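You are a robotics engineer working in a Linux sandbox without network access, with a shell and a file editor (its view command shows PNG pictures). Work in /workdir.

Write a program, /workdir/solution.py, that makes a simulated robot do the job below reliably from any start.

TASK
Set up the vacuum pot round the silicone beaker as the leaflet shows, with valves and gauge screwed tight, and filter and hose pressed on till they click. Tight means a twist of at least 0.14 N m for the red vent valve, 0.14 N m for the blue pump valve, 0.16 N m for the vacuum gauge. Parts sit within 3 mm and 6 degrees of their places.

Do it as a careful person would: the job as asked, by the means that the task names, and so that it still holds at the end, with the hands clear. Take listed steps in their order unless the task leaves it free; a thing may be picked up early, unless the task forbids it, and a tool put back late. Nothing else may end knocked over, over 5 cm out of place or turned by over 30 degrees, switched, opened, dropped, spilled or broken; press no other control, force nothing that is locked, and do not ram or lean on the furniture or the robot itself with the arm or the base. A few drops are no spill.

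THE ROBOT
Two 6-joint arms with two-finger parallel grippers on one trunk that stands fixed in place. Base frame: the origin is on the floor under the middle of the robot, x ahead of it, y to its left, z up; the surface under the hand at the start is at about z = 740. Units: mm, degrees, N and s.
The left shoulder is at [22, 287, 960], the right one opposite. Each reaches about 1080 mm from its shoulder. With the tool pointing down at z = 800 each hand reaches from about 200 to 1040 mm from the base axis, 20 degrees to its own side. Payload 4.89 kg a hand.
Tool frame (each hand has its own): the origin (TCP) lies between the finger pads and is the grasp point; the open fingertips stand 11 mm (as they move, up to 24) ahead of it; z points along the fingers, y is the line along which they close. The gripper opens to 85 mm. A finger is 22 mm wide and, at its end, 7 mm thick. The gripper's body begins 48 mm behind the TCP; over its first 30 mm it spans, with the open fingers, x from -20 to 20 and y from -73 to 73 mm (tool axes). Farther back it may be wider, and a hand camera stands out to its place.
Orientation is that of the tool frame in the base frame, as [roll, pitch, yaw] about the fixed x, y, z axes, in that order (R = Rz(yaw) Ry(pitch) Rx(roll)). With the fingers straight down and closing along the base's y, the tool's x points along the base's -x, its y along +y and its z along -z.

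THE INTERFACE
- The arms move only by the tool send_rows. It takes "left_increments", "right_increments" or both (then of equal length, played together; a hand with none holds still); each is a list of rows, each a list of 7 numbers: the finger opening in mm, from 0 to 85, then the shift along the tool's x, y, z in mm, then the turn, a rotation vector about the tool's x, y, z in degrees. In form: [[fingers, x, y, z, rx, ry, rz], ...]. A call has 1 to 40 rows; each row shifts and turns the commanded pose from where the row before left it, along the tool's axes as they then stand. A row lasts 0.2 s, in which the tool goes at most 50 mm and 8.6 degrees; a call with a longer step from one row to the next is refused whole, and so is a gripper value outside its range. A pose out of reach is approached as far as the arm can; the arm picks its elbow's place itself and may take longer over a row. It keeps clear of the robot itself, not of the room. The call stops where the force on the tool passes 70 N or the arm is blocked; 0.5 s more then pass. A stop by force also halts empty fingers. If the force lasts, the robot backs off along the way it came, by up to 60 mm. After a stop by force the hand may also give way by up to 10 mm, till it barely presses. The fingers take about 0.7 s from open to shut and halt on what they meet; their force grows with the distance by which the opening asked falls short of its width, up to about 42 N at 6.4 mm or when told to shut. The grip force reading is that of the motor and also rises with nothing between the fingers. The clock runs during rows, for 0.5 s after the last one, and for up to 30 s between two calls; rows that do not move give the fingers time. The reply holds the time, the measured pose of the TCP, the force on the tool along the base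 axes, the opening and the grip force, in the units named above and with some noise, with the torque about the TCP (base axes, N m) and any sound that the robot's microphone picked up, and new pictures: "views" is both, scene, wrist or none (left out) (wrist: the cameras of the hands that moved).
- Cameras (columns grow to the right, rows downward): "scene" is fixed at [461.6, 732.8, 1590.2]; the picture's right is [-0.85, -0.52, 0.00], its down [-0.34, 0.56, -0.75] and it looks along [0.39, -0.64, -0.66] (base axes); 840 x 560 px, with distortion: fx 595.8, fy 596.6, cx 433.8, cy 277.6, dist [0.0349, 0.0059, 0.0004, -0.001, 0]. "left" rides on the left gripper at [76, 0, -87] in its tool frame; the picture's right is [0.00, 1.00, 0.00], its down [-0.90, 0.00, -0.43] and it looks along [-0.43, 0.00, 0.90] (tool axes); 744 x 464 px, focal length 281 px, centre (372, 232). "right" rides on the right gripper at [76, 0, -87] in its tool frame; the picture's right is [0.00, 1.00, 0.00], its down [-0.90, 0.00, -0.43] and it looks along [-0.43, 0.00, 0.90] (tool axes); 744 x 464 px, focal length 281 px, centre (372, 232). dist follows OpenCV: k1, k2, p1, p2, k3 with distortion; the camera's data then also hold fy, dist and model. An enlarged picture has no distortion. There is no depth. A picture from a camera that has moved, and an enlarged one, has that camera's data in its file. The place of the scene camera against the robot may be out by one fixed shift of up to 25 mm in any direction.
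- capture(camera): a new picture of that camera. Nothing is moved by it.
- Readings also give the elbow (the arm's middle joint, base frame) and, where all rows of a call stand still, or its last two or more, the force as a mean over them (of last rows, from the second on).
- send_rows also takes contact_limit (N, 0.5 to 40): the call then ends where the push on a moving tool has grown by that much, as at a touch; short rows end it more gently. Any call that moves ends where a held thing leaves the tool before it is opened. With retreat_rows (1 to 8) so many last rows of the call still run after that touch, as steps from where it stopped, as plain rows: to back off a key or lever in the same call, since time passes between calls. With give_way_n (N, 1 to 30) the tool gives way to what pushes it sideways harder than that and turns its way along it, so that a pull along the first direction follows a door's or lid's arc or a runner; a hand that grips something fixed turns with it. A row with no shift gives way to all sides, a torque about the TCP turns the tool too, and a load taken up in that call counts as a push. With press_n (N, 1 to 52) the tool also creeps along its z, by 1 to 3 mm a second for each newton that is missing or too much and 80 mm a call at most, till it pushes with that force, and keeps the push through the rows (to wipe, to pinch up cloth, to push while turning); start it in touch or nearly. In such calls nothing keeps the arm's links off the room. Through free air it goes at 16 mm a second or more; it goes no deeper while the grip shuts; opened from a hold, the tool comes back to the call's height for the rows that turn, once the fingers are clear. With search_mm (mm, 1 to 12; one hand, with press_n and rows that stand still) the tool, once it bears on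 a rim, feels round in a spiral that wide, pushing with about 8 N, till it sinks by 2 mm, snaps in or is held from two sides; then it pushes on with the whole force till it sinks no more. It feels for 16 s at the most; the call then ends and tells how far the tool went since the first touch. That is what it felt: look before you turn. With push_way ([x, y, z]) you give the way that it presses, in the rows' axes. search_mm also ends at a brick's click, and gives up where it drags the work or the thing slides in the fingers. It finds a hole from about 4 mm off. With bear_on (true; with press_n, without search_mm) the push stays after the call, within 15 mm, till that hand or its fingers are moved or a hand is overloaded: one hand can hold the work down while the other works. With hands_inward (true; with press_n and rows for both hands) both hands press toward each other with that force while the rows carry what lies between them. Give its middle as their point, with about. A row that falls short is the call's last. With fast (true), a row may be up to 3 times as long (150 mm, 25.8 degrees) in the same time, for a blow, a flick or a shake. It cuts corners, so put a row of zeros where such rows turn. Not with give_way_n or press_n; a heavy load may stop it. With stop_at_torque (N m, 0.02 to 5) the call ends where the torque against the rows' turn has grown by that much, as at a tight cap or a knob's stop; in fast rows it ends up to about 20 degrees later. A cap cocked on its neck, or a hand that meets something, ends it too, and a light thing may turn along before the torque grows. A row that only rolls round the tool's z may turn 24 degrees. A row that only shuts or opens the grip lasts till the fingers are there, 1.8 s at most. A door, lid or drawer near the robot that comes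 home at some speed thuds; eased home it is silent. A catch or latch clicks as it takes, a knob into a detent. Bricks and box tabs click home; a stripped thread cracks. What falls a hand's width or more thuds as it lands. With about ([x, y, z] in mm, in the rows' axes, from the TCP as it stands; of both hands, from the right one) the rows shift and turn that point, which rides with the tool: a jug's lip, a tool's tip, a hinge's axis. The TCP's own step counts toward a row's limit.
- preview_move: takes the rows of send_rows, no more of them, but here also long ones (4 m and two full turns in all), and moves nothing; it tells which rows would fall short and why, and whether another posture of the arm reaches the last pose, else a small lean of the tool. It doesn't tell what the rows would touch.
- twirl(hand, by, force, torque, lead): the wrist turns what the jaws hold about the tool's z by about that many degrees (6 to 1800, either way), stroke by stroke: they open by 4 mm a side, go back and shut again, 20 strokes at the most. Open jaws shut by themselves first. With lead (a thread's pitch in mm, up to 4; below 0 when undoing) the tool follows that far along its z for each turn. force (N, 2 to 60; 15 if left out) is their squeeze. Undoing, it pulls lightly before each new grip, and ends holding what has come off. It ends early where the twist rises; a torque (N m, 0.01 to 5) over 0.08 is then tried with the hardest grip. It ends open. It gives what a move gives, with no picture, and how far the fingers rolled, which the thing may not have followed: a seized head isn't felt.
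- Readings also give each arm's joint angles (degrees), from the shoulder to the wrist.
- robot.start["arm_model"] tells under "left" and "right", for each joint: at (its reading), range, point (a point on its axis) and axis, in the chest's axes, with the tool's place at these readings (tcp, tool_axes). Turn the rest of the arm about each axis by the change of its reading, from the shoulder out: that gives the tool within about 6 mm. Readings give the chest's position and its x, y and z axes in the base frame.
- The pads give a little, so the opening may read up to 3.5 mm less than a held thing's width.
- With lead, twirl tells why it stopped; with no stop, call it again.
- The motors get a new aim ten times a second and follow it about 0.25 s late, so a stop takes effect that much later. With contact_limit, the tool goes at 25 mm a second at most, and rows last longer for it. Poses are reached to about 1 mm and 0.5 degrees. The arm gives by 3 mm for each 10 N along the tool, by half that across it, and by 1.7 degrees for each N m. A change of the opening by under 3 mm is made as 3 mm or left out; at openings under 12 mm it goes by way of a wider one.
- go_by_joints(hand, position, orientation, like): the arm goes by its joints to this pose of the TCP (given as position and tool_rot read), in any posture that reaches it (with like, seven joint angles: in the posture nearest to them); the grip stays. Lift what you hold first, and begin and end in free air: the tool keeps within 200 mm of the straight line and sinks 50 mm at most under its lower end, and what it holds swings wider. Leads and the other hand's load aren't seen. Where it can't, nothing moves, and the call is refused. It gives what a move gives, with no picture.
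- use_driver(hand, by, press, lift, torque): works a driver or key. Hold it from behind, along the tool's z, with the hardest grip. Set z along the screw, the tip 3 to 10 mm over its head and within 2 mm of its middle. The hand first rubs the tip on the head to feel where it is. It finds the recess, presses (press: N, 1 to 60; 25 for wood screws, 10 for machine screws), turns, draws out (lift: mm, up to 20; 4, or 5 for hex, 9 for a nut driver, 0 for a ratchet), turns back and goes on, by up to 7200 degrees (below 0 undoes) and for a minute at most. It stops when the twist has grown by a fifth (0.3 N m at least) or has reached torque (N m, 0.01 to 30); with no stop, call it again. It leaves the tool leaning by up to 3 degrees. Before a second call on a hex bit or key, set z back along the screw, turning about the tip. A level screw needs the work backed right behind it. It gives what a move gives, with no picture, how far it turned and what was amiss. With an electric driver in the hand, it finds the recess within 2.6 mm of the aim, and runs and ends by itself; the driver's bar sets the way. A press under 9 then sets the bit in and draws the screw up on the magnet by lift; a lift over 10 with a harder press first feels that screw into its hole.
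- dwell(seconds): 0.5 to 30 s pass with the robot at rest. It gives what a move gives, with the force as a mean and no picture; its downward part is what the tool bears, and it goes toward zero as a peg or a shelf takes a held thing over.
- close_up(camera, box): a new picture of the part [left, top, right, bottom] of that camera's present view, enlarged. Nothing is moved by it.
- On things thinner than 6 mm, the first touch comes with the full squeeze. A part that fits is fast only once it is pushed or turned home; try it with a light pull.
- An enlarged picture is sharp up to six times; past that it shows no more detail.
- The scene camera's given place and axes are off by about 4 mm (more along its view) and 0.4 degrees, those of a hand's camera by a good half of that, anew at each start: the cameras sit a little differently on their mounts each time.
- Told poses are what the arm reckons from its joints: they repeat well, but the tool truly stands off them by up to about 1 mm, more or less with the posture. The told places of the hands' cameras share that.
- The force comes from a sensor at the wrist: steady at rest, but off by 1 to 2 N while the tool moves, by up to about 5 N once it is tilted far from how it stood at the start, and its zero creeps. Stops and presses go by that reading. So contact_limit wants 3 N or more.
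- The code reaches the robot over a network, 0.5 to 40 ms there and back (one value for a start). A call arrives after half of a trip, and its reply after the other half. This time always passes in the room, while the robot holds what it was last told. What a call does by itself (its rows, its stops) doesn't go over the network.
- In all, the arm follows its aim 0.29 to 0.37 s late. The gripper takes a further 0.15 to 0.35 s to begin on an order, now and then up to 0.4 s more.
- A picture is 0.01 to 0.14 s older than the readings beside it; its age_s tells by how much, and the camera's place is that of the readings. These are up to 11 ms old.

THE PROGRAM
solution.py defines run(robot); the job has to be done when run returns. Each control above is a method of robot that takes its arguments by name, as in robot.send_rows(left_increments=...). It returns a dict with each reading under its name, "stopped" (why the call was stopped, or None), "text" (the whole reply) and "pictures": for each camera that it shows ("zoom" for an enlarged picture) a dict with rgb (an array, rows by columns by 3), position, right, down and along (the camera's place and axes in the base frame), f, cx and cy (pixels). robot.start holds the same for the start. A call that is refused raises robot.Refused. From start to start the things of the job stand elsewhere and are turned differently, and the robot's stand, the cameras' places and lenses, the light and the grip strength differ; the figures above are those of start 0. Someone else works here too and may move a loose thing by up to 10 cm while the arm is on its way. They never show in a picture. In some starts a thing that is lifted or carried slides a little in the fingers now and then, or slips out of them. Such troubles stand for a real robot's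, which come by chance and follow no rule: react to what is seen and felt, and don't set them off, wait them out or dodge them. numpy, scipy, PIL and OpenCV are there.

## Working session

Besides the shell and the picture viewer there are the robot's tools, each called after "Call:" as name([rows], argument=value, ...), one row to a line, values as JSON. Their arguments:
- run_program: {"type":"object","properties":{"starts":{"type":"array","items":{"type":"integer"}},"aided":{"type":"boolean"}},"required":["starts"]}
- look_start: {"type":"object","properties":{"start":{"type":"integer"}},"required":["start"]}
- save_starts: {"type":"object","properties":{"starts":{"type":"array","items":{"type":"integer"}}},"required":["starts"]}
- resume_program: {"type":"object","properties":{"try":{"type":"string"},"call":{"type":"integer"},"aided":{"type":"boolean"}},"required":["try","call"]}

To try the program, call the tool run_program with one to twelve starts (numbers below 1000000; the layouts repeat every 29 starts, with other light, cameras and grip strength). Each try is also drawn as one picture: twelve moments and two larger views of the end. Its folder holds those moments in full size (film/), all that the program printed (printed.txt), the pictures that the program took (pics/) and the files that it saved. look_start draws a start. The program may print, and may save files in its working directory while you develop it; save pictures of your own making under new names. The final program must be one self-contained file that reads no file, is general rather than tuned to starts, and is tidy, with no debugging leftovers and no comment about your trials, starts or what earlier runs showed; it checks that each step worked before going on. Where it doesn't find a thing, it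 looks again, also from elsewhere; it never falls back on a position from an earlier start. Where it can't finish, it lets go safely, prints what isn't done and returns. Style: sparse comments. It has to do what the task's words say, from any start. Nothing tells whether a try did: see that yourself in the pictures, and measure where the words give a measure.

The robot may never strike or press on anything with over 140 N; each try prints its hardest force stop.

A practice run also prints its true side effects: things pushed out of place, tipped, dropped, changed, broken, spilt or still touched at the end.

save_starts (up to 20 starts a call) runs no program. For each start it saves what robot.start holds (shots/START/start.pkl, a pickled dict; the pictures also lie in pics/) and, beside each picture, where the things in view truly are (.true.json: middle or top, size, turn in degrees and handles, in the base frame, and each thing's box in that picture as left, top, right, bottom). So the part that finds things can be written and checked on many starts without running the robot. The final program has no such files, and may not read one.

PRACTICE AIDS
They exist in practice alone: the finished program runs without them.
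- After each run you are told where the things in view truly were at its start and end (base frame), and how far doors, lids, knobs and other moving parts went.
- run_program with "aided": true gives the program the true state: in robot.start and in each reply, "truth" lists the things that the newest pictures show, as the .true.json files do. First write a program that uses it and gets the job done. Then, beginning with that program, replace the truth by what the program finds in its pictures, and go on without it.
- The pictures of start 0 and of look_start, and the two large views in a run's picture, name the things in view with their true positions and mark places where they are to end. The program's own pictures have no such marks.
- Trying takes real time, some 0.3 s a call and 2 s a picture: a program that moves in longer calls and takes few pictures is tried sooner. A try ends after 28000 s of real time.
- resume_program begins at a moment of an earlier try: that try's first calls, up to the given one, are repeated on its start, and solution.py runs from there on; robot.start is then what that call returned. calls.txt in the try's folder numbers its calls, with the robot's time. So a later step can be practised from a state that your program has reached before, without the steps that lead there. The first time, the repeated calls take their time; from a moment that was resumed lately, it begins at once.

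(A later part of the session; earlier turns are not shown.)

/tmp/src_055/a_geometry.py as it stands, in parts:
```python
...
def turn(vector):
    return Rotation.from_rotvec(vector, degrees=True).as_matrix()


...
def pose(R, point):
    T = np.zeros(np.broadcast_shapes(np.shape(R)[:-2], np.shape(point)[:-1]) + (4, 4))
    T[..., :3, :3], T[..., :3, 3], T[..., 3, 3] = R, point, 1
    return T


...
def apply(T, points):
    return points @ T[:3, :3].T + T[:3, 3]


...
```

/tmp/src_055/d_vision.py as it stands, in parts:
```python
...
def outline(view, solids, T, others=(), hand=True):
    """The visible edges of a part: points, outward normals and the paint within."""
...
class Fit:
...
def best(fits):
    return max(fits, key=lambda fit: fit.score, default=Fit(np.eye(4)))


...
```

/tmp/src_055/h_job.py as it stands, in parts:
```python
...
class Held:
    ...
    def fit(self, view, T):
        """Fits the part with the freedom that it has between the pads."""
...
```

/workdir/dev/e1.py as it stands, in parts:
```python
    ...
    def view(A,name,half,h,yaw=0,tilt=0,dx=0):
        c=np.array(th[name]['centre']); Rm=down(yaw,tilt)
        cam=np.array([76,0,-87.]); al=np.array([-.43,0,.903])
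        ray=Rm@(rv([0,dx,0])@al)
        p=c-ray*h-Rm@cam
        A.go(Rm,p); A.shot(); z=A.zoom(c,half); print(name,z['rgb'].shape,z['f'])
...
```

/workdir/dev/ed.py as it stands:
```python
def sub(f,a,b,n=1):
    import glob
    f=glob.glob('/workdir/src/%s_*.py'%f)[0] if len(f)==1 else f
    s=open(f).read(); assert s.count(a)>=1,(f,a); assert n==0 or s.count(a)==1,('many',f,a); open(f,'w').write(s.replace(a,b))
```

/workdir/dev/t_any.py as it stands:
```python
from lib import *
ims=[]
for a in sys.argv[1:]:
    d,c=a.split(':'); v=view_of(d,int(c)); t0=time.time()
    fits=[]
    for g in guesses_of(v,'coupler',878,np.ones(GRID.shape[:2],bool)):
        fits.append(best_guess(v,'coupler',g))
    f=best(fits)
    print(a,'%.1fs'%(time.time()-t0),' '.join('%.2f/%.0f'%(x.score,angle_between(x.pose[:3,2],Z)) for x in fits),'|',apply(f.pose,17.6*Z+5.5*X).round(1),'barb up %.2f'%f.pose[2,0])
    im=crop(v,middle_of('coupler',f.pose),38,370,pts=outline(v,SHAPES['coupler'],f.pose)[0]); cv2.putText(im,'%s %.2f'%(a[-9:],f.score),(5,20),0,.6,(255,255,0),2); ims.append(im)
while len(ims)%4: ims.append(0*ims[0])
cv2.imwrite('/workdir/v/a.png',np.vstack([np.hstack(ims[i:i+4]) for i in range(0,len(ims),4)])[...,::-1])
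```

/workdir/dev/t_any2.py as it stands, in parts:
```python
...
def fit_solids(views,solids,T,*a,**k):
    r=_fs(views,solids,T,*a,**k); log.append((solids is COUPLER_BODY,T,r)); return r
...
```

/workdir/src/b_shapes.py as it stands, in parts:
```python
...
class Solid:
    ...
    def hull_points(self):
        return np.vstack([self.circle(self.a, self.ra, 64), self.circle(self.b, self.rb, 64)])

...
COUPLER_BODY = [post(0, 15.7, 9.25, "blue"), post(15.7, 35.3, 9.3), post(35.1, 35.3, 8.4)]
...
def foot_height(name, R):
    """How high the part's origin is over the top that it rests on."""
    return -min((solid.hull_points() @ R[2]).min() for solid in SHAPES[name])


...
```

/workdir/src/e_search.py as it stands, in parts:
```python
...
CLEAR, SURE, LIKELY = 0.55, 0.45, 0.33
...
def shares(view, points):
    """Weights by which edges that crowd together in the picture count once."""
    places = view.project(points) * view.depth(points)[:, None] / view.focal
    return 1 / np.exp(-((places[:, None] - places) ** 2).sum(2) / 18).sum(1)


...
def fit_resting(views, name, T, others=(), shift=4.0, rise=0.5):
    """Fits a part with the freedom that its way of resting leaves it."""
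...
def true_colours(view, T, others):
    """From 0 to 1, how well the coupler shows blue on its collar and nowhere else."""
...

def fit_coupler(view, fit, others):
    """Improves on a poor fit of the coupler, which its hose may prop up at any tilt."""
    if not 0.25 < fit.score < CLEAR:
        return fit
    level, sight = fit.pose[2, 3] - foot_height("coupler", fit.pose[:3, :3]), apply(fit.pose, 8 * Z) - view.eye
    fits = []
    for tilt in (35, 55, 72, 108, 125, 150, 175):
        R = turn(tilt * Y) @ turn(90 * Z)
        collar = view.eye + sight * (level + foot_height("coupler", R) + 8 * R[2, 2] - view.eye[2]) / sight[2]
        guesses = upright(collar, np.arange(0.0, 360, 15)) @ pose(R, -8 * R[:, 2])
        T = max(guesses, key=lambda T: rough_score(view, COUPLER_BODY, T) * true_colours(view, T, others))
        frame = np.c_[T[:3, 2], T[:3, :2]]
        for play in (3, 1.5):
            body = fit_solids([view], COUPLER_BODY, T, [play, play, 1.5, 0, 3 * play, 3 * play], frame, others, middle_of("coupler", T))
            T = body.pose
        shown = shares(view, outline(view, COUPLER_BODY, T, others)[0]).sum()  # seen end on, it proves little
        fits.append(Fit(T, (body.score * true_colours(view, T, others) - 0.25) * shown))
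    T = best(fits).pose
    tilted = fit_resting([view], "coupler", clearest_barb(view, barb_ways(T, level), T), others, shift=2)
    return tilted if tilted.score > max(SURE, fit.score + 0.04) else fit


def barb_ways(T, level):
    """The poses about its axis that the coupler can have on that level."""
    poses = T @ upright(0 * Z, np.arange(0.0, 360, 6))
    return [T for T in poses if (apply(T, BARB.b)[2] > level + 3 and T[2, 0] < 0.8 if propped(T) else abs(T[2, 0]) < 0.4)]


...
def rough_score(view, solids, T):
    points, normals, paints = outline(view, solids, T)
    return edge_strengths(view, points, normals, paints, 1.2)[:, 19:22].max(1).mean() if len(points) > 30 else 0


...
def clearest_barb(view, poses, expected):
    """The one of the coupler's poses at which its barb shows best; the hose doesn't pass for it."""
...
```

View /workdir/v/a.png

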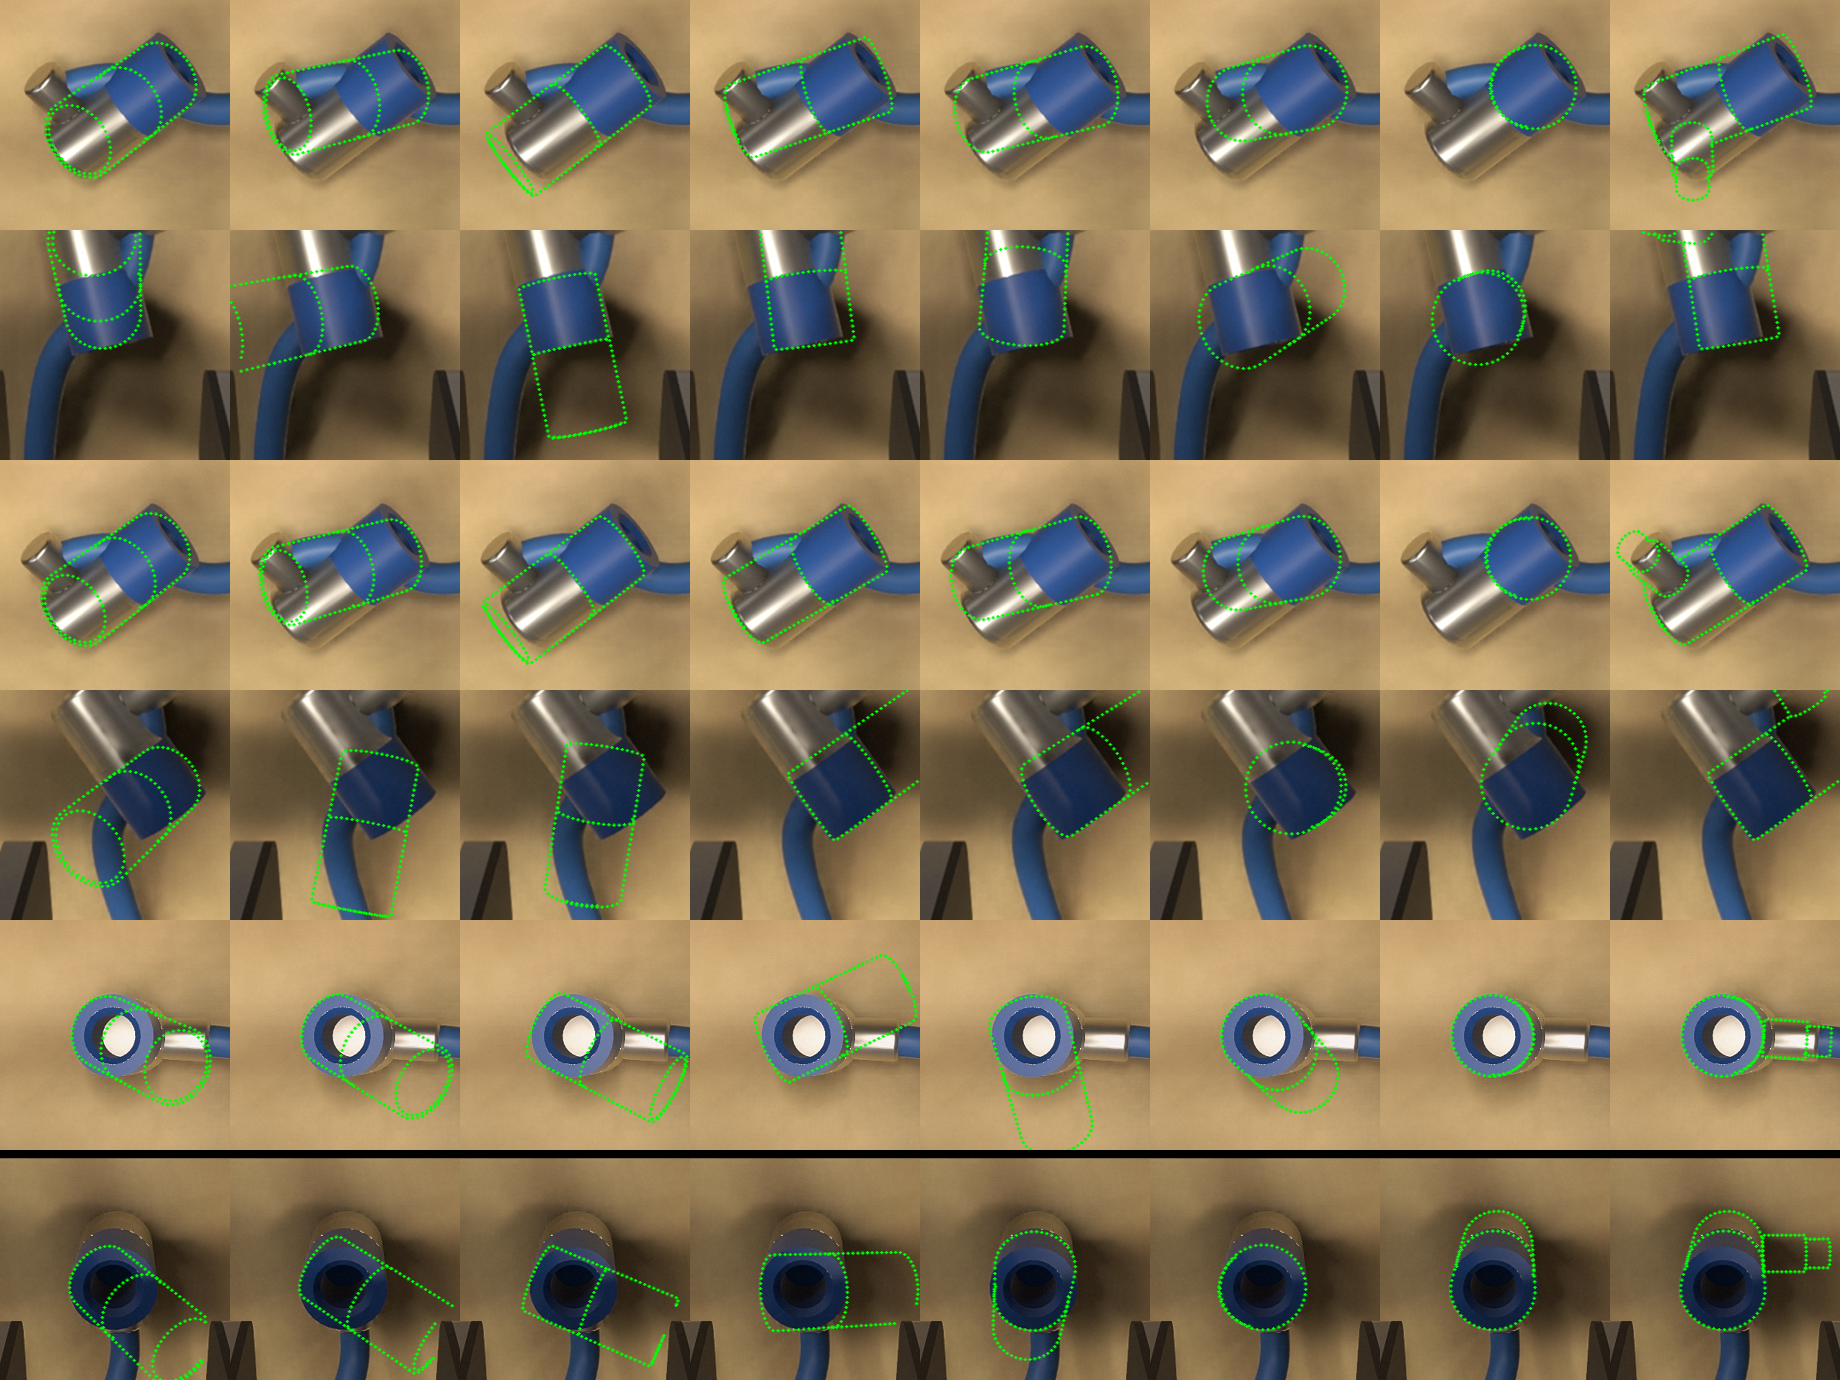

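```bash
cd /workdir; export OMP_NUM_THREADS=1; cat > /tmp/e5.py <<'EOF'
import sys
sys.path.insert(0,'dev')
from ed import sub
s=open('src/e_search.py').read()
old=s[s.index("def fit_coupler("):s.index("def barb_ways(")]
sub('e',old,'''def fit_coupler(view, fit, others):
    """Improves on a poor fit of the coupler, which its hose may prop up at any tilt."""
    def fit_body(T, play):
        frame, spread = T[:3, [2, 0, 1]], [play, play, play, 0, 4 * play, 4 * play]
        body = fit_solids([view], COUPLER_BODY, T, spread, frame, others, apply(T, 8 * Z))
        shown = shares(view, outline(view, COUPLER_BODY, body.pose, others)[0]).sum()  # seen end on, it proves little
        return Fit(on_level(apply(body.pose, 8 * Z), body.pose[:3, :3]), (body.score * true_colours(view, body.pose, others) - 0.25) * shown)

    def on_level(collar, R):
        sight, lowest = collar - view.eye, 8 * R[2, 2] - min((solid.hull_points() @ R[2]).min() for solid in COUPLER_BODY)
        return pose(R, view.eye + sight * (level + lowest - view.eye[2]) / sight[2] - 8 * R[:, 2])

    if not 0.25 < fit.score < CLEAR:
        return fit
    level, fits = fit.pose[2, 3] - foot_height("coupler", fit.pose[:3, :3]), []
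    for tilt in (35, 55, 72, 108, 125, 150, 175):
        guesses = [on_level(apply(fit.pose, 8 * Z), turn(towards * Z) @ turn(tilt * Y)) for towards in range(0, 360, 20)]
        guesses.sort(key=lambda T: -rough_score(view, COUPLER_BODY, T) * true_colours(view, T, others))
        fits += [fit_body(T, 3) for T in guesses[:4]]
    for count, play in ((8, 3), (4, 1.5)):
        fits = [best([each, fit_body(each.pose, play)]) for each in sorted(fits, key=lambda each: -each.score)[:count]]
    T = best(fits).pose
    tilted = fit_resting([view], "coupler", clearest_barb(view, barb_ways(T, level), T), others, shift=2)
    return tilted if tilted.score > max(SURE, fit.score + 0.04) else fit


''')
EOF
python /tmp/e5.py;  python dev/t_any.py 055_start1008:{530,581,609,707,761,848,910,715,769,893} 055_start1009:{746,666,707,710} 054_start337:{526,563}  2>&1 | tail -20
```

```text
055_start1008:530 2.7s 0.60/90 0.00/0 0.42/0 | [ 598.9 -186.2  887.1] barb up -0.02
055_start1008:581 6.0s 0.54/105 0.00/0 0.33/0 0.41/0 | [ 575.9 -154.1  894.4] barb up 0.53
055_start1008:609 4.1s 0.53/105 0.00/0 0.45/0 | [ 575.7 -154.3  894.6] barb up 0.58
055_start1008:707 4.2s 0.54/105 0.00/0 0.40/0 0.17/0 | [ 575.7 -154.5  894.4] barb up 0.54
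055_start1008:761 4.1s 0.55/105 0.00/0 0.33/0 | [ 577.5 -146.9  893.3] barb up 0.32
055_start1008:848 2.3s 0.62/106 0.00/0 | [ 579.3 -143.3  891.6] barb up -0.02
055_start1008:910 2.3s 0.62/105 0.00/0 | [ 579.7 -143.1  891.4] barb up -0.02
055_start1008:715 7.9s 0.51/105 0.48/0 0.30/0 0.34/0 | [ 575.7 -155.3  895.7] barb up 0.73
055_start1008:769 6.1s 0.53/106 0.00/0 0.26/0 0.33/0 | [ 577.8 -149.1  895.8] barb up 0.73
055_start1008:893 6.7s 0.57/109 0.27/0 0.32/0 0.23/0 | [ 578.6 -144.1  895.3] barb up 0.52
055_start1009:746 6.6s 0.63/55 0.26/90 0.00/0 0.29/0 | [ 907.8 -163.1  892. ] barb up -0.65
055_start1009:666 4.6s 0.64/90 0.48/64 0.00/0 0.27/0 0.12/0 | [ 716.5 -197.   887.6] barb up 0.06
055_start1009:707 6.7s 0.55/90 0.48/33 0.00/0 0.49/36 0.29/0 | [ 906.7 -161.3  887.5] barb up 0.03
055_start1009:710 5.0s 0.58/90 0.50/40 0.11/90 0.00/0 0.25/0 0.49/39 0.21/0 | [ 907.  -162.   887.6] barb up 0.06
054_start337:526 2.6s 0.72/177 0.12/90 0.13/0 | [ 645.5 -164.4  896.4] barb up 0.04
054_start337:563 5.2s 0.64/149 0.15/89 0.00/0 0.27/0 0.04/0 0.12/0 | [ 646.1 -159.2  896.5] barb up -0.26
```

View /workdir/v/a.png

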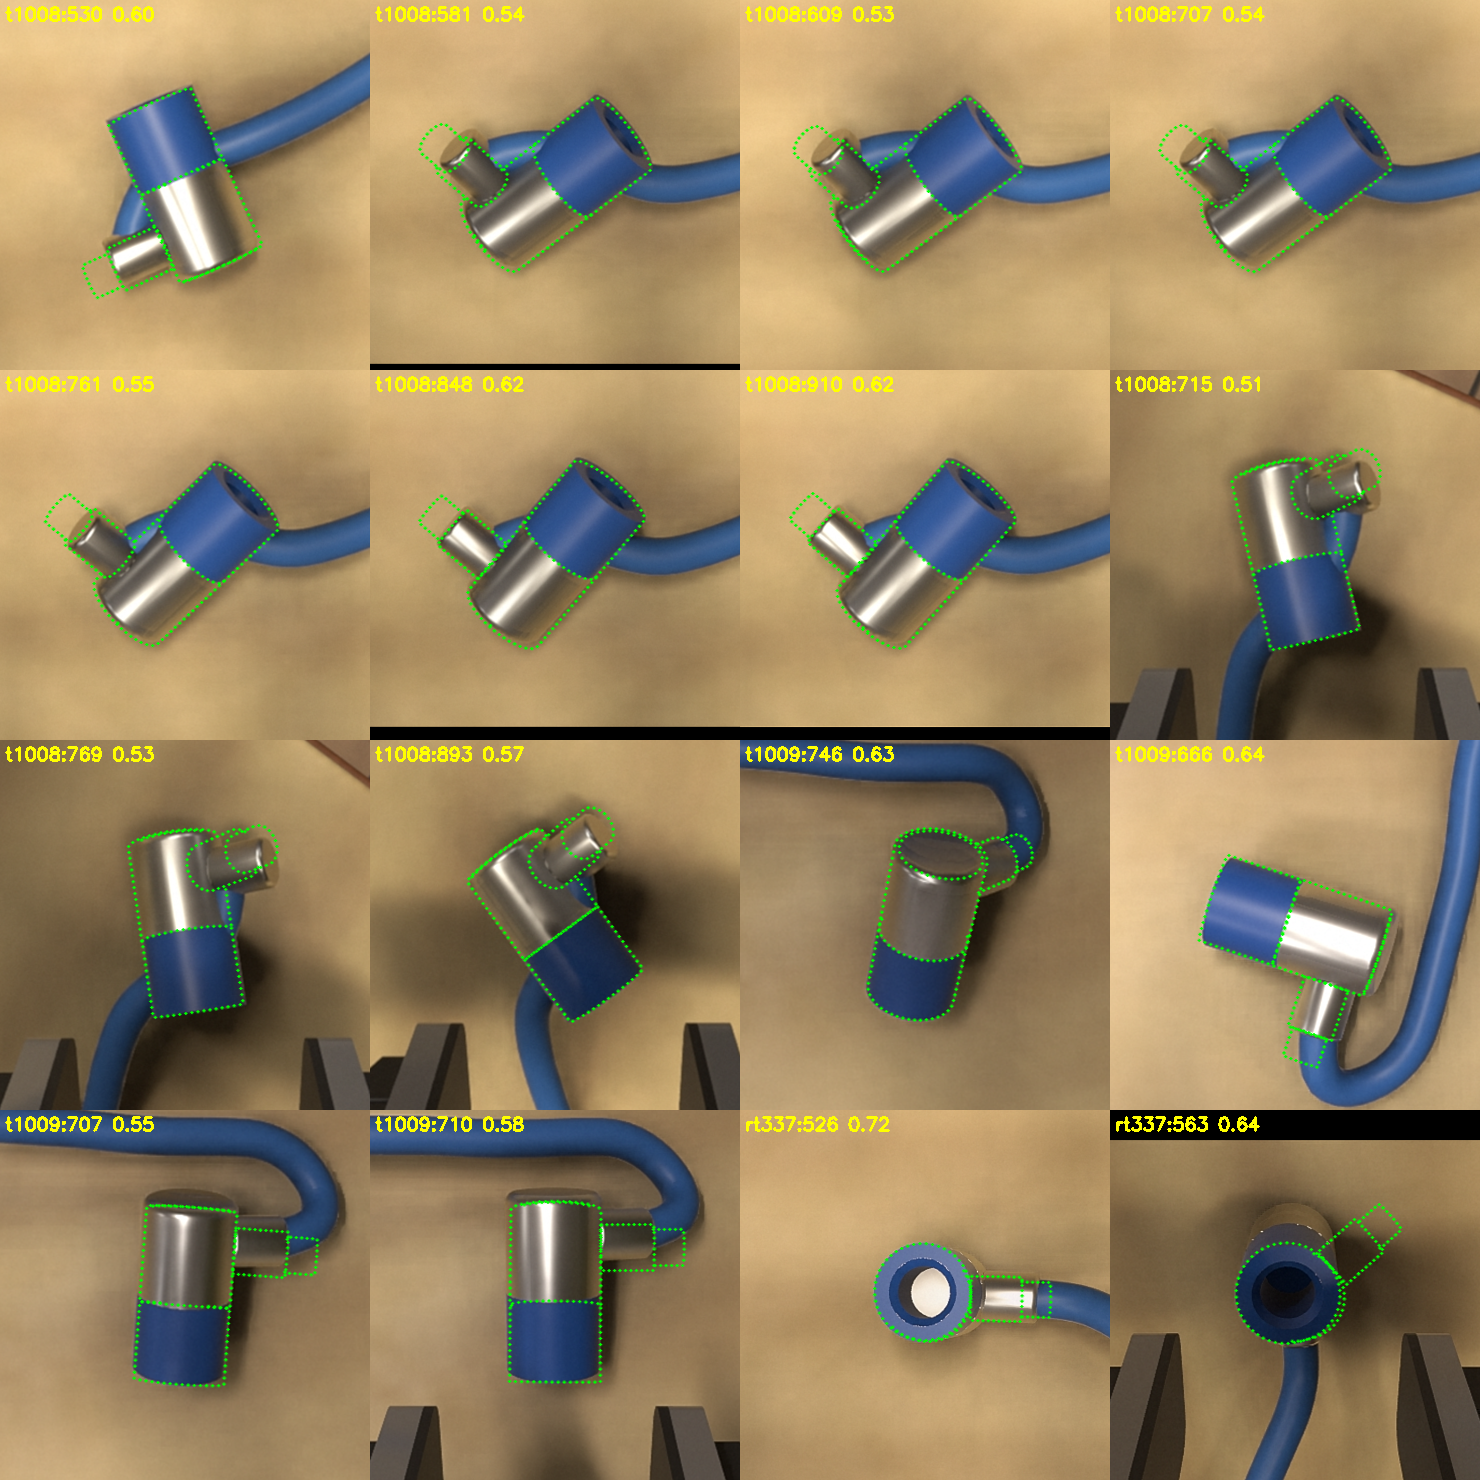

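```bash
cd /workdir; wc -l src/*; cat src/a_geometry.py src/b_shapes.py src/c_arm.py
```

```text
   170 src/a_geometry.py
   148 src/b_shapes.py
   209 src/c_arm.py
   270 src/d_vision.py
   311 src/e_search.py
   161 src/f_scene.py
   374 src/g_plan.py
   787 src/h_job.py
  2430 total
"""Sets up the vacuum pot: beaker, gasket, lid, valves, gauge, filter and hose.

Units are mm, degrees, N and N m. Poses are 4 x 4 matrices in the base frame. A part's own
frame has its origin in the middle of its foot and its z along its axis.
"""
from collections import Counter
from contextlib import suppress
from dataclasses import dataclass, replace
from itertools import islice, product

import cv2
import numpy as np
from scipy.spatial import KDTree
from scipy.spatial.distance import cdist
from scipy.spatial.transform import Rotation

X, Y, Z = np.eye(3)
NO_SPHERES = np.zeros((0, 4))


class Trouble(Exception):
    """A step did not work."""
    weight = 2


class Moved(Trouble):
    """A thing has been found away from where it was."""
    weight = 1


class Lost(Trouble):
    """A thing doesn't show anywhere."""
    weight = 9


# ---------------------------------------------------------------- geometry

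def unit(v):
    return v / np.linalg.norm(v, axis=-1, keepdims=True)


def length(v):
    return float(np.linalg.norm(v))


def heading(angle):
    a = np.radians(angle)
    return np.stack([np.cos(a), np.sin(a), 0 * a], -1)


def azimuth(v):
    return np.degrees(np.arctan2(v[..., 1], v[..., 0]))


def wrap(angle):
    return (angle + 180) % 360 - 180


def angle_between(a, b):
    return np.degrees(np.arccos(np.clip(unit(a) @ unit(b), -1, 1)))


def turn(vector):
    return Rotation.from_rotvec(vector, degrees=True).as_matrix()


def turn_vector(R):
    return Rotation.from_matrix(R).as_rotvec(degrees=True)


def pose(R, point):
    T = np.zeros(np.broadcast_shapes(np.shape(R)[:-2], np.shape(point)[:-1]) + (4, 4))
    T[..., :3, :3], T[..., :3, 3], T[..., 3, 3] = R, point, 1
    return T


def upright(point, yaw=0.0):
    return pose(turn(np.multiply.outer(yaw, Z)), point)


def shifted(T, by):
    return pose(T[..., :3, :3], T[..., :3, 3] + by)


def backed(T, distance):
    return shifted(T, -distance * T[..., :3, 2])


def about(point, vector):
    R = turn(vector)
    return pose(R, point - R @ point)


def apply(T, points):
    return points @ T[:3, :3].T + T[:3, 3]


def leaning(towards, lean, camera_high=True):
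    """Tool orientation with the wrist leaning towards an azimuth."""
    out, sin, cos = heading(towards), np.sin(np.radians(lean)), np.cos(np.radians(lean))
    z = -out * sin - Z * cos
    x = (Z * sin - out * cos) * (1 if camera_high else -1)
    return np.c_[x, np.cross(z, x), z]


def between(A, B, step, swing, laps=0):
    """Poses from A to B; the turn about the vertical is made as such, so level things stay level."""
    qz, qw = Rotation.from_matrix(B[:3, :3] @ A[:3, :3].T).as_quat()[2:]
    yaw = wrap(2 * np.degrees(np.arctan2(qz, qw))) + 360 * laps
    rest = turn_vector(A[:3, :3].T @ turn(-yaw * Z) @ B[:3, :3])
    way = B[:3, 3] - A[:3, 3]
    rate = np.hypot(yaw, length(rest)) + abs(rest @ A[2, :3])
    count = int(np.ceil(max(1, length(way) / step, rate / swing)))
    t = np.arange(1, count + 1)[:, None] / count
    return pose(turn(t * yaw * Z) @ A[:3, :3] @ turn(t * rest), A[:3, 3] + t * way)


# ---------------------------------------------------------------- the hand's shape

def fingertip(opening):
    """How far the fingertips stand ahead of the TCP."""
    return np.sqrt(57.15 ** 2 - (opening / 2 - 6) ** 2) - 32.83


def hand_boxes(opening):
    """Low and high corners in the tool frame, for the half of the hand with y > 0."""
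    gap, tip = opening / 2, fingertip(opening)
    return np.array([
        [[-11, gap, tip - 38], [11, gap + 7, tip]],
        [[-11, gap, tip - 45], [11, gap + 14, tip - 7]],
        [[-15, gap, tip - 60], [15, gap + 31, tip - 44]],
        [[-19, 0, -58], [19, min(gap + 42, 78), min(tip - 58, -44)]],
        [[-21, 0, -100], [21, 75, -55]],
        [[-38, 0, -150], [38, 42, -100]],
        [[66, 0, -122], [100, 15, -89]],
        [[38, 0, -134], [75, 8, -108]],
        [[-58, 0, -128], [-32, 15, -88]]])


def corners(boxes):
    return np.stack([boxes[..., choice, [0, 1, 2]] for choice in product((0, 1), repeat=3)], -2)


def box_distance(points, low, high):
    x, y, z = (np.maximum(low[..., i] - points[..., i], points[..., i] - high[..., i]) for i in range(3))
    deepest = np.maximum(np.maximum(x, y), z)
    return np.where(deepest < 0, deepest, np.sqrt(np.maximum(x, 0) ** 2 + np.maximum(y, 0) ** 2 + np.maximum(z, 0) ** 2))


def hand_distance(points, opening):
    """Of points in the tool frame."""
    boxes, folded = np.float32(hand_boxes(opening)), np.float32([points[:, 0], abs(points[:, 1]), points[:, 2]]).T
    return box_distance(folded, boxes[:, :1], boxes[:, 1:]).min(0)


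def hands_gap(first, second):
    """The room between two hands, each given as pose and opening; more is asked far from the fingertips."""
    gaps = []
    for (A, opening_a), (B, opening_b) in ((first, second), (second, first)):
        low, high = hand_boxes(opening_a).transpose(1, 0, 2)
        half = np.vstack([low + (high - low) * share for share in product(np.linspace(0, 1, 5), repeat=3)])
        points = np.vstack([half, half * [1, -1, 1]])
        gaps.append(hand_distance(apply(np.linalg.inv(B) @ A, points), opening_b) - 0.06 * np.linalg.norm(points, axis=1))
    return np.min(gaps)


def segment_distance(points, a, b):
    d, v = (b - a)[:, :, None], np.swapaxes(points, -1, -2) - a[:, :, None]
    t = np.clip((v * d).sum(1) / (d * d).sum(1), 0, 1)
    return np.sqrt(((v - t[:, None] * d) ** 2).sum(1))


# ---------------------------------------------------------------- the parts' shapes

@dataclass
class Solid:
    """A cone's frustum from a to b, perhaps with a bore; paint names its colour, if it has a plain one."""
    a: np.ndarray
    b: np.ndarray
    ra: float
    rb: float
    paint: str = ""
    bore: float = 0.0
    rim: bool = True
    opaque: bool = True
    ball: float = 0.0  # radius of the spheres that stand for a wall with room on both sides

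    def circle(self, end, radius, count):
        axis = unit(self.b - self.a)
        first = unit(np.cross(axis, Y if abs(axis[1]) < 0.9 else X))
        return end + radius * heading(np.arange(count) * 360 / count)[:, :2] @ [first, np.cross(axis, first)]

    def hull_points(self):
        return np.vstack([self.circle(self.a, self.ra, 64), self.circle(self.b, self.rb, 64)])

    def spheres(self):
        outer, span = max(self.ra, self.rb), length(self.b - self.a)
        size = min(outer, max(span / 2, 3), 0.25 * outer + 1.5, 5 if self.bore else 10)
        found = []
        for t in np.linspace(min(size / span, 0.5), max(1 - size / span, 0.5), int(np.ceil(span / (1.5 * size)))):
            radius = self.ra + t * (self.rb - self.ra) - (self.ball or size)
            for r in np.arange(radius, self.bore - 0.01, -2.5 * size) if radius > self.bore else [max(radius, 0)]:
                found.append(self.circle(self.a + t * (self.b - self.a), r, int(4 * r / size) + 1))
        points = np.vstack(found)
        return np.c_[points, np.full(len(points), self.ball or size)]


def post(low, high, radius, paint="", top=None, at=0 * Z, **more):
    return Solid(at + low * Z, at + high * Z, radius, top or radius, paint, **more)


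def handle(side):
    bends = np.array([[83, -27, 72], [106.2, -26, 72], [112.2, -19, 72], [112.2, 19, 72], [106.2, 26, 72], [83, 27, 72]])
    return [Solid(a, b, 2.1, 2.1) for a, b in zip(bends * [side, 1, 1], bends[1:] * [side, 1, 1])]


def port(paint, at):
    return [post(15, 18.1, 14.9, paint, at=at), post(18.1, 25, 4.3, "brass", at=at)]


def valve(paint):
    return [post(0, 11.2, 9.9, "brass"), post(13.4, 35.2, 13.45, paint), post(35.2, 39.5, 8),
            post(39.5, 51.6, 4.5, "brass"), post(51.6, 54, 4.5, "brass", top=2.6)]


PORTS = {"red": -60 * X, "blue": 60 * X}
COUPLER_BODY = [post(0, 15.7, 9.25, "blue"), post(15.7, 35.3, 9.3), post(35.1, 35.3, 8.4)]
BARB = Solid(np.array([9.3, 0, 27.5]), np.array([20, 0, 27.5]), 4.7, 4.7)
SHAPES = {
    "pot": [post(3, 100.5, 85, bore=83, rim=False, ball=2), post(100.5, 102, 88.5, bore=83), post(8, 17.5, 31, bore=25),
            *handle(1), *handle(-1)],
    "beaker": [post(0, 78.5, 23.5, top=27.1, bore=26.6, rim=False), post(78.5, 80, 28.5, bore=26.7),
               post(41.5, 42, 24, "blue", opaque=False)],
    "gasket": [post(0, 18, 96.5, "red", bore=91.3), post(7, 11, 91.3, bore=79.8)],
    "lid": [post(2, 15, 88.4, opaque=False), post(15, 35, 15.7), post(35, 42, 4.3, "brass"),
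            *port("red", PORTS["red"]), *port("blue", PORTS["blue"])],
    "red valve": valve("red"),
    "blue valve": valve("blue"),
    "gauge": [post(0, 11, 9.9, "brass"), post(18.8, 34, 23.2), post(34, 39, 23.5, bore=21.1)],
    "filter": [post(0, 16.3, 9.25, "red"), post(16.3, 20.2, 9.5, "bronze"), post(20.2, 36, 8.65, "bronze", top=7.35)],
    "coupler": [*COUPLER_BODY, BARB, Solid(BARB.b, BARB.b + 6 * X, 3.7, 3.7, "blue")],
}
GASKET_UNDER_LID = [post(0, 18, 96.5, "redder")]
# For each part in the leaflet's order: what it goes on, and where in that part's frame.
SEATS = {
    "beaker": ("pot", 8 * Z),
    "gasket": ("pot", 95 * Z),
    "lid": ("gasket", 11 * Z),
    "red valve": ("lid", PORTS["red"] + 17.6 * Z),
    "blue valve": ("lid", PORTS["blue"] + 17.6 * Z),
    "gauge": ("lid", 35 * Z),
    "filter": ("red valve", 39.7 * Z),
    "coupler": ("blue valve", 39.7 * Z),
}
PUSH_FITS = ("filter", "coupler")
LYING = ("red valve", "blue valve", "filter", "coupler")
# The angles of its axis from the vertical at which a part can come to rest when it doesn't stand.
TILTS = {"beaker": [86.4], "gauge": [54.7, 90, 178], **dict.fromkeys(LYING, [90])}
SPHERES = {name: np.vstack([solid.spheres() for solid in solids]) for name, solids in SHAPES.items()}
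HOSE_END = np.linspace([35, 0, 26, 7], [110, 0, -5, 40], 6)  # spheres round where the hose may hang from the coupler


def placed(spheres, T):
    return np.c_[apply(T, spheres[:, :3]), spheres[:, 3]]


def spheres_of(name, T):
    return placed(SPHERES[name], T)


def height_of(name):
    return max(solid.b[2] for solid in SHAPES[name])


def radius_of(name):
    return max(solid.rb for solid in SHAPES[name])


def middle_of(name, T):
    return apply(T, height_of(name) / 2 * Z)


def points_round(name, T, margin):
    """The corners of a box round the part."""
    centres, radii = np.split(spheres_of(name, T), [3], 1)
    return corners(np.array([(centres - radii).min(0) - margin, (centres + radii).max(0) + margin]))


def distance_between(name, A, B):
    marks = np.array([0 * Z, height_of(name) * Z, {"pot": 30, "lid": 30, "coupler": 8}.get(name, 0) * X])
    return np.linalg.norm(apply(A, marks) - apply(B, marks), axis=1).max()


def foot_height(name, R):
    """How high the part's origin is over the top that it rests on."""
    return -min((solid.hull_points() @ R[2]).min() for solid in SHAPES[name])


def laid(name, R, spot, mark):
    """The part resting in that orientation, with a mark on its axis over the spot."""
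    return pose(R, spot - mark * R[:, 2] * [1, 1, 0] + foot_height(name, R) * Z)


def stands(T):
    return T[2, 2] > 0.9999


def propped(T):
    return 0.15 < abs(T[2, 2]) and not stands(T)


def tumbled(name, T):
    return name not in LYING and not stands(T)


def resting(name, T):
    """The frame that a grasp follows: the part's own or, for a small one that lies, a level one."""
    return upright(T[:3, 3], azimuth(T[:3, 2])) if name in LYING and not stands(T) else T


# ---------------------------------------------------------------- arms

UPPER_ARM, FOREARM, WRIST_OFFSET, WRIST_LINK, HAND_LENGTH = 425.0, 392.0, 134.0, 100.0, 242.1
JOINT_LOW = np.array([-160, -80, 12, -55, 22, -171])
JOINT_HIGH = np.array([160, 105, 150, 255, 141, 171])


@dataclass
class Room:
    """What an arm has to keep clear of: the table top and spheres (x, y, z, radius)."""
    table: float
    spheres: np.ndarray


class Arm:
    def __init__(self, robot, name):
        self.robot, self.name = robot, name
        self.side = 1 if name == "left" else -1
        self.base = np.add(robot.start["chest position"], robot.start["arm_model"][name]["point"][0])
        self.reply = robot.start
        self.aim = self.home = self.pose
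        self.opening = min(85.0, self.width)
        self.load = NO_SPHERES
        self.sounds = ""
        self.parking = pose(leaning(90 * self.side, 25), np.array([600, 520 * self.side, 1200]))

    def reading(self, what):
        return np.asarray(self.reply[f"{self.name}_{what}"], float)

    @property
    def pose(self):
        return pose(Rotation.from_euler("xyz", self.reading("tool_rot"), degrees=True).as_matrix(),
                    self.reading("position"))

    @property
    def parked(self):
        return length((self.aim - self.parking)[:3] * [100, 100, 100, 1]) < 20

    @property
    def clicked(self):
        return max(self.sounds.rfind("snap"), self.sounds.rfind("click")) > self.sounds.rfind("pop")

    @property
    def width(self):
        return float(self.reading("gripper_width"))

    def solve(self, T):
        """Joint angles, the points elbow to flange, and whether each pose is within reach."""
        x, z = T[:, :3, 0], T[:, :3, 2]
        wrist = T[:, :3, 3] - HAND_LENGTH * z - self.base
        radius = np.maximum(np.hypot(wrist[:, 0], wrist[:, 1]), WRIST_OFFSET)
        pan = azimuth(wrist) + self.side * np.degrees(np.arcsin(WRIST_OFFSET / radius))
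        out, across = heading(pan), heading(pan + 90)
        link = unit(np.cross(z, across) + 1e-9)
        bend = wrist - WRIST_LINK * link
        far, high = (bend * out).sum(1), bend[:, 2]
        cosine = (far ** 2 + high ** 2 - UPPER_ARM ** 2 - FOREARM ** 2) / (2 * UPPER_ARM * FOREARM)
        q3 = np.arccos(np.clip(cosine, -1, 1))
        q2 = np.arctan2(far, high) - np.arctan2(FOREARM * np.sin(q3), UPPER_ARM + FOREARM * np.cos(q3))
        droop = (np.arctan2((link * out).sum(1), link[:, 2]) + np.pi / 2) % (2 * np.pi) - np.pi / 2
        q5 = np.arccos(-self.side * (z * across).sum(1))
        q6 = self.side * np.arctan2((np.cross(link, x) * z).sum(1), -(link * x).sum(1))
        q = np.c_[-self.side * pan, np.degrees(np.c_[q2, q3, q2 + q3 + np.pi / 2 - droop, q5, q6])]
        elbow = UPPER_ARM * (np.sin(q2)[:, None] * out + np.cos(q2)[:, None] * Z)
        chain = np.stack([elbow, bend + self.side * WRIST_OFFSET * across, bend, wrist, wrist + 55 * z], 1)
        reachable = (radius > 300) & (q > JOINT_LOW).all(1) & (q < JOINT_HIGH).all(1)
        camera = T[:, :3, :3] @ [85, 0, -108] + T[:, :3, 3] - self.base
        reachable &= segment_distance(camera[:, None], chain[:, 0], chain[:, 1])[:, 0] > 85
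        return q, chain + self.base, reachable

    def clearance(self, T, room, opening=None, load=NO_SPHERES, tips_to_table=0.0):
        """Least distance of arm, hand and load from the room at each pose; -inf out of reach."""
        _, chain, reachable = self.solve(T)
        result = np.full(len(T), -np.inf)
        if not reachable.any():
            return result
        T, chain = T[reachable], chain[reachable]
        centres, radii = room.spheres[:, :3], room.spheres[:, 3]
        opening = self.width if opening is None else opening
        points = corners(hand_boxes(opening))
        heights = np.concatenate([points, points * [1, -1, 1]], 1) @ T[:, 2, :3].T + T[:, 2, 3] - room.table
        heights[:2] += tips_to_table * (heights[:2] > -3)
        gap = np.minimum(heights.min((0, 1)), chain[:, 1:, 2].min(1) - 65 - room.table)
        if len(load):
            gap = np.minimum(gap, (T[:, 2, :3] @ load[:, :3].T - load[:, 3]).min(1) + T[:, 2, 3] - room.table)
        for i, (tool, links) in enumerate(zip(T, chain)):
            if gap[i] < 0 or not len(radii):
                continue
            near = cdist(tool[None, :3, 3], centres)[0] - radii < 230
            tall = centres[:, 2] + radii > links[:, 2].min() - 110
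            if near.any():
                local = (centres[near] - tool[:3, 3]) @ tool[:3, :3]
                apart = np.vstack([hand_distance(local, opening), cdist(load[:, :3], local) - load[:, 3:]])
                gap[i] = min(gap[i], (apart.min(0) - radii[near]).min())
            if tall.any():
                gap[i] = min(gap[i], (segment_distance(centres[tall], links[:-1], links[1:]) - radii[tall] - 62).min())
        result[reachable] = gap
        return result

    def strain(self, T):
        """Grows as joints near their limits; inf out of reach."""
        q, _, reachable = self.solve(T)
        margin = np.minimum(q - JOINT_LOW, JOINT_HIGH - q)
        return np.where(reachable, ((1 - margin / 20).clip(0) ** 2).sum(1), np.inf)

    def follows(self, path):
        q, _, reachable = self.solve(path)
        return reachable[1:].all() and abs(np.diff(q, axis=0)).max(initial=0) < 40

    def send(self, rows, **options):
        rows = [[float(v) for v in row] for row in rows]
        self.reply = self.robot.send_rows(**{f"{self.name}_increments": rows}, **options)
        self.sounds += "".join(line for line in self.reply["text"].splitlines() if "heard" in line)
        return not self.reply["stopped"] and "out of reach" not in self.reply["text"]

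    def play(self, path, **options):
        """Runs through the poses; tells whether it got to the last one."""
        for first in range(0, len(path), 40):
            poses, rows = [self.aim], []
            for T in path[first:first + 40]:
                step = np.linalg.inv(poses[-1]) @ T
                shift, swing = step[:3, 3].round(1), turn_vector(step[:3, :3]).round(2)  # as the robot takes them
                poses.append(poses[-1] @ pose(turn(swing), shift))
                rows.append([self.opening, *shift, *swing])
            if not self.send(rows, **options):
                passed = np.concatenate([poses[:1]] + [between(A, B, 0.2, 0.2) for A, B in zip(poses, poses[1:])])
                misses = np.linalg.norm((passed - self.pose)[:, :3] * [40, 40, 40, 1], axis=(1, 2))
                on_line = misses.min() < 4 and "now the measured one" not in self.reply["text"]
                self.aim = passed[misses.argmin()] if on_line else self.pose
                return False
            self.aim = poses[-1]
        return True

    def line(self, goal, step=20.0, **options):
        return self.play(between(self.aim, goal, step, 8.0), **options)

    def rest(self, rows=2):
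        self.send([[self.opening, 0, 0, 0, 0, 0, 0]] * rows)

    def settle(self):
        """Comes to rest in free air, and goes on from where the tool is measured to be."""
        self.rest()
        self.aim = self.pose

    def grip(self, opening):
        self.opening = opening
        self.rest(1)
        return self.width

    def spheres(self, T):
        chain = np.vstack([self.solve(T[None])[1][0], T[:3, 3]])
        points = np.vstack([np.linspace(a, b, 5) for a, b in zip(chain, chain[1:])])
        return np.c_[points, np.full(len(points), 80)]

    def detours(self, start, goal, table, loaded):
        """Stops on the way from start to goal, the most direct first; a load is kept low."""
        def raised(T, height, inward=0):
            return shifted(T, max(0, table + height - T[2, 3]) * Z + inward * unit((self.base - T[:3, 3]) * [1, 1, 0]))

        way = (goal - start)[:3, 3] * [1, 1, 0]
        if length(way) < 60:
            yield []
        for height, short in product((60, 85, 115), (0, 110, 150, 200, 250)) if loaded else ():
            near = shifted(goal, -min(1, short / max(1, length(way))) * way)
            yield [raised(start, height), shifted(near, (table + height - near[2, 3]) * Z), raised(near, height)]
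        for height, inward in product((190, 215, 240, 300, 140), (0, 50, 120)):
            yield [raised(start, height, inward), raised(goal, height, inward)]
        rng = np.random.default_rng(0)
        for _ in range(200):
            height = rng.uniform(170, 300)
            middle = self.base + rng.uniform(450, 720) * heading(-self.side * rng.uniform(0, 35))
            middle[2] = table + height + 30
            yaw = rng.uniform(-180, 180)
            R = turn(yaw * Z) @ start[:3, :3] if loaded else leaning(yaw, 0)
            up, over = (shifted(raised(T, height, rng.uniform(0, 120)), rng.uniform(-70, 70) * Y) for T in (start, goal))
            yield [up, pose(R, middle), over]

    def route(self, start, goal, detours, room, opening, load, long_turns=True):
        """A clear path by the first of the detours that has one, or None."""
        ends = self.clearance(np.array([start, goal]), room, opening, load)
        if ends[1] == -np.inf:
            return None
        spare = (ends - 1.5).clip(-100)

        def leg(A, B, margin):
            for laps in (0, 1, -1) if long_turns else (0,):
                fine = between(A, B, 15, 5, laps)
                path = fine if len(load) else between(A, B, 45, 8.2, laps)
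                if self.follows(np.concatenate([A[None], path])):
                    away = [np.linalg.norm(fine[:, :3, 3] - end[:3, 3], axis=1) for end in (start, goal)]
                    need = np.minimum(margin, np.minimum(spare[0] + 0.15 * away[0], spare[1] + 0.15 * away[1]))
                    clear = ((self.clearance(fine[::step], room, opening, load) >= need[::step]).all() for step in (-7, 1))
                    return path if all(clear) else None
            return None

        for margin, stops in product((20, 8), detours):
            stops = [T for T, before in zip(stops, [start] + stops) if not np.allclose(T, before) and not np.allclose(T, goal)]
            if stops and not self.solve(np.array(stops))[2].all():
                continue
            legs = []
            for A, B in zip([start] + stops, stops + [goal]):
                legs.append(leg(A, B, margin))
                if legs[-1] is None:
                    break
            else:
                return np.concatenate(legs)
        return None
```

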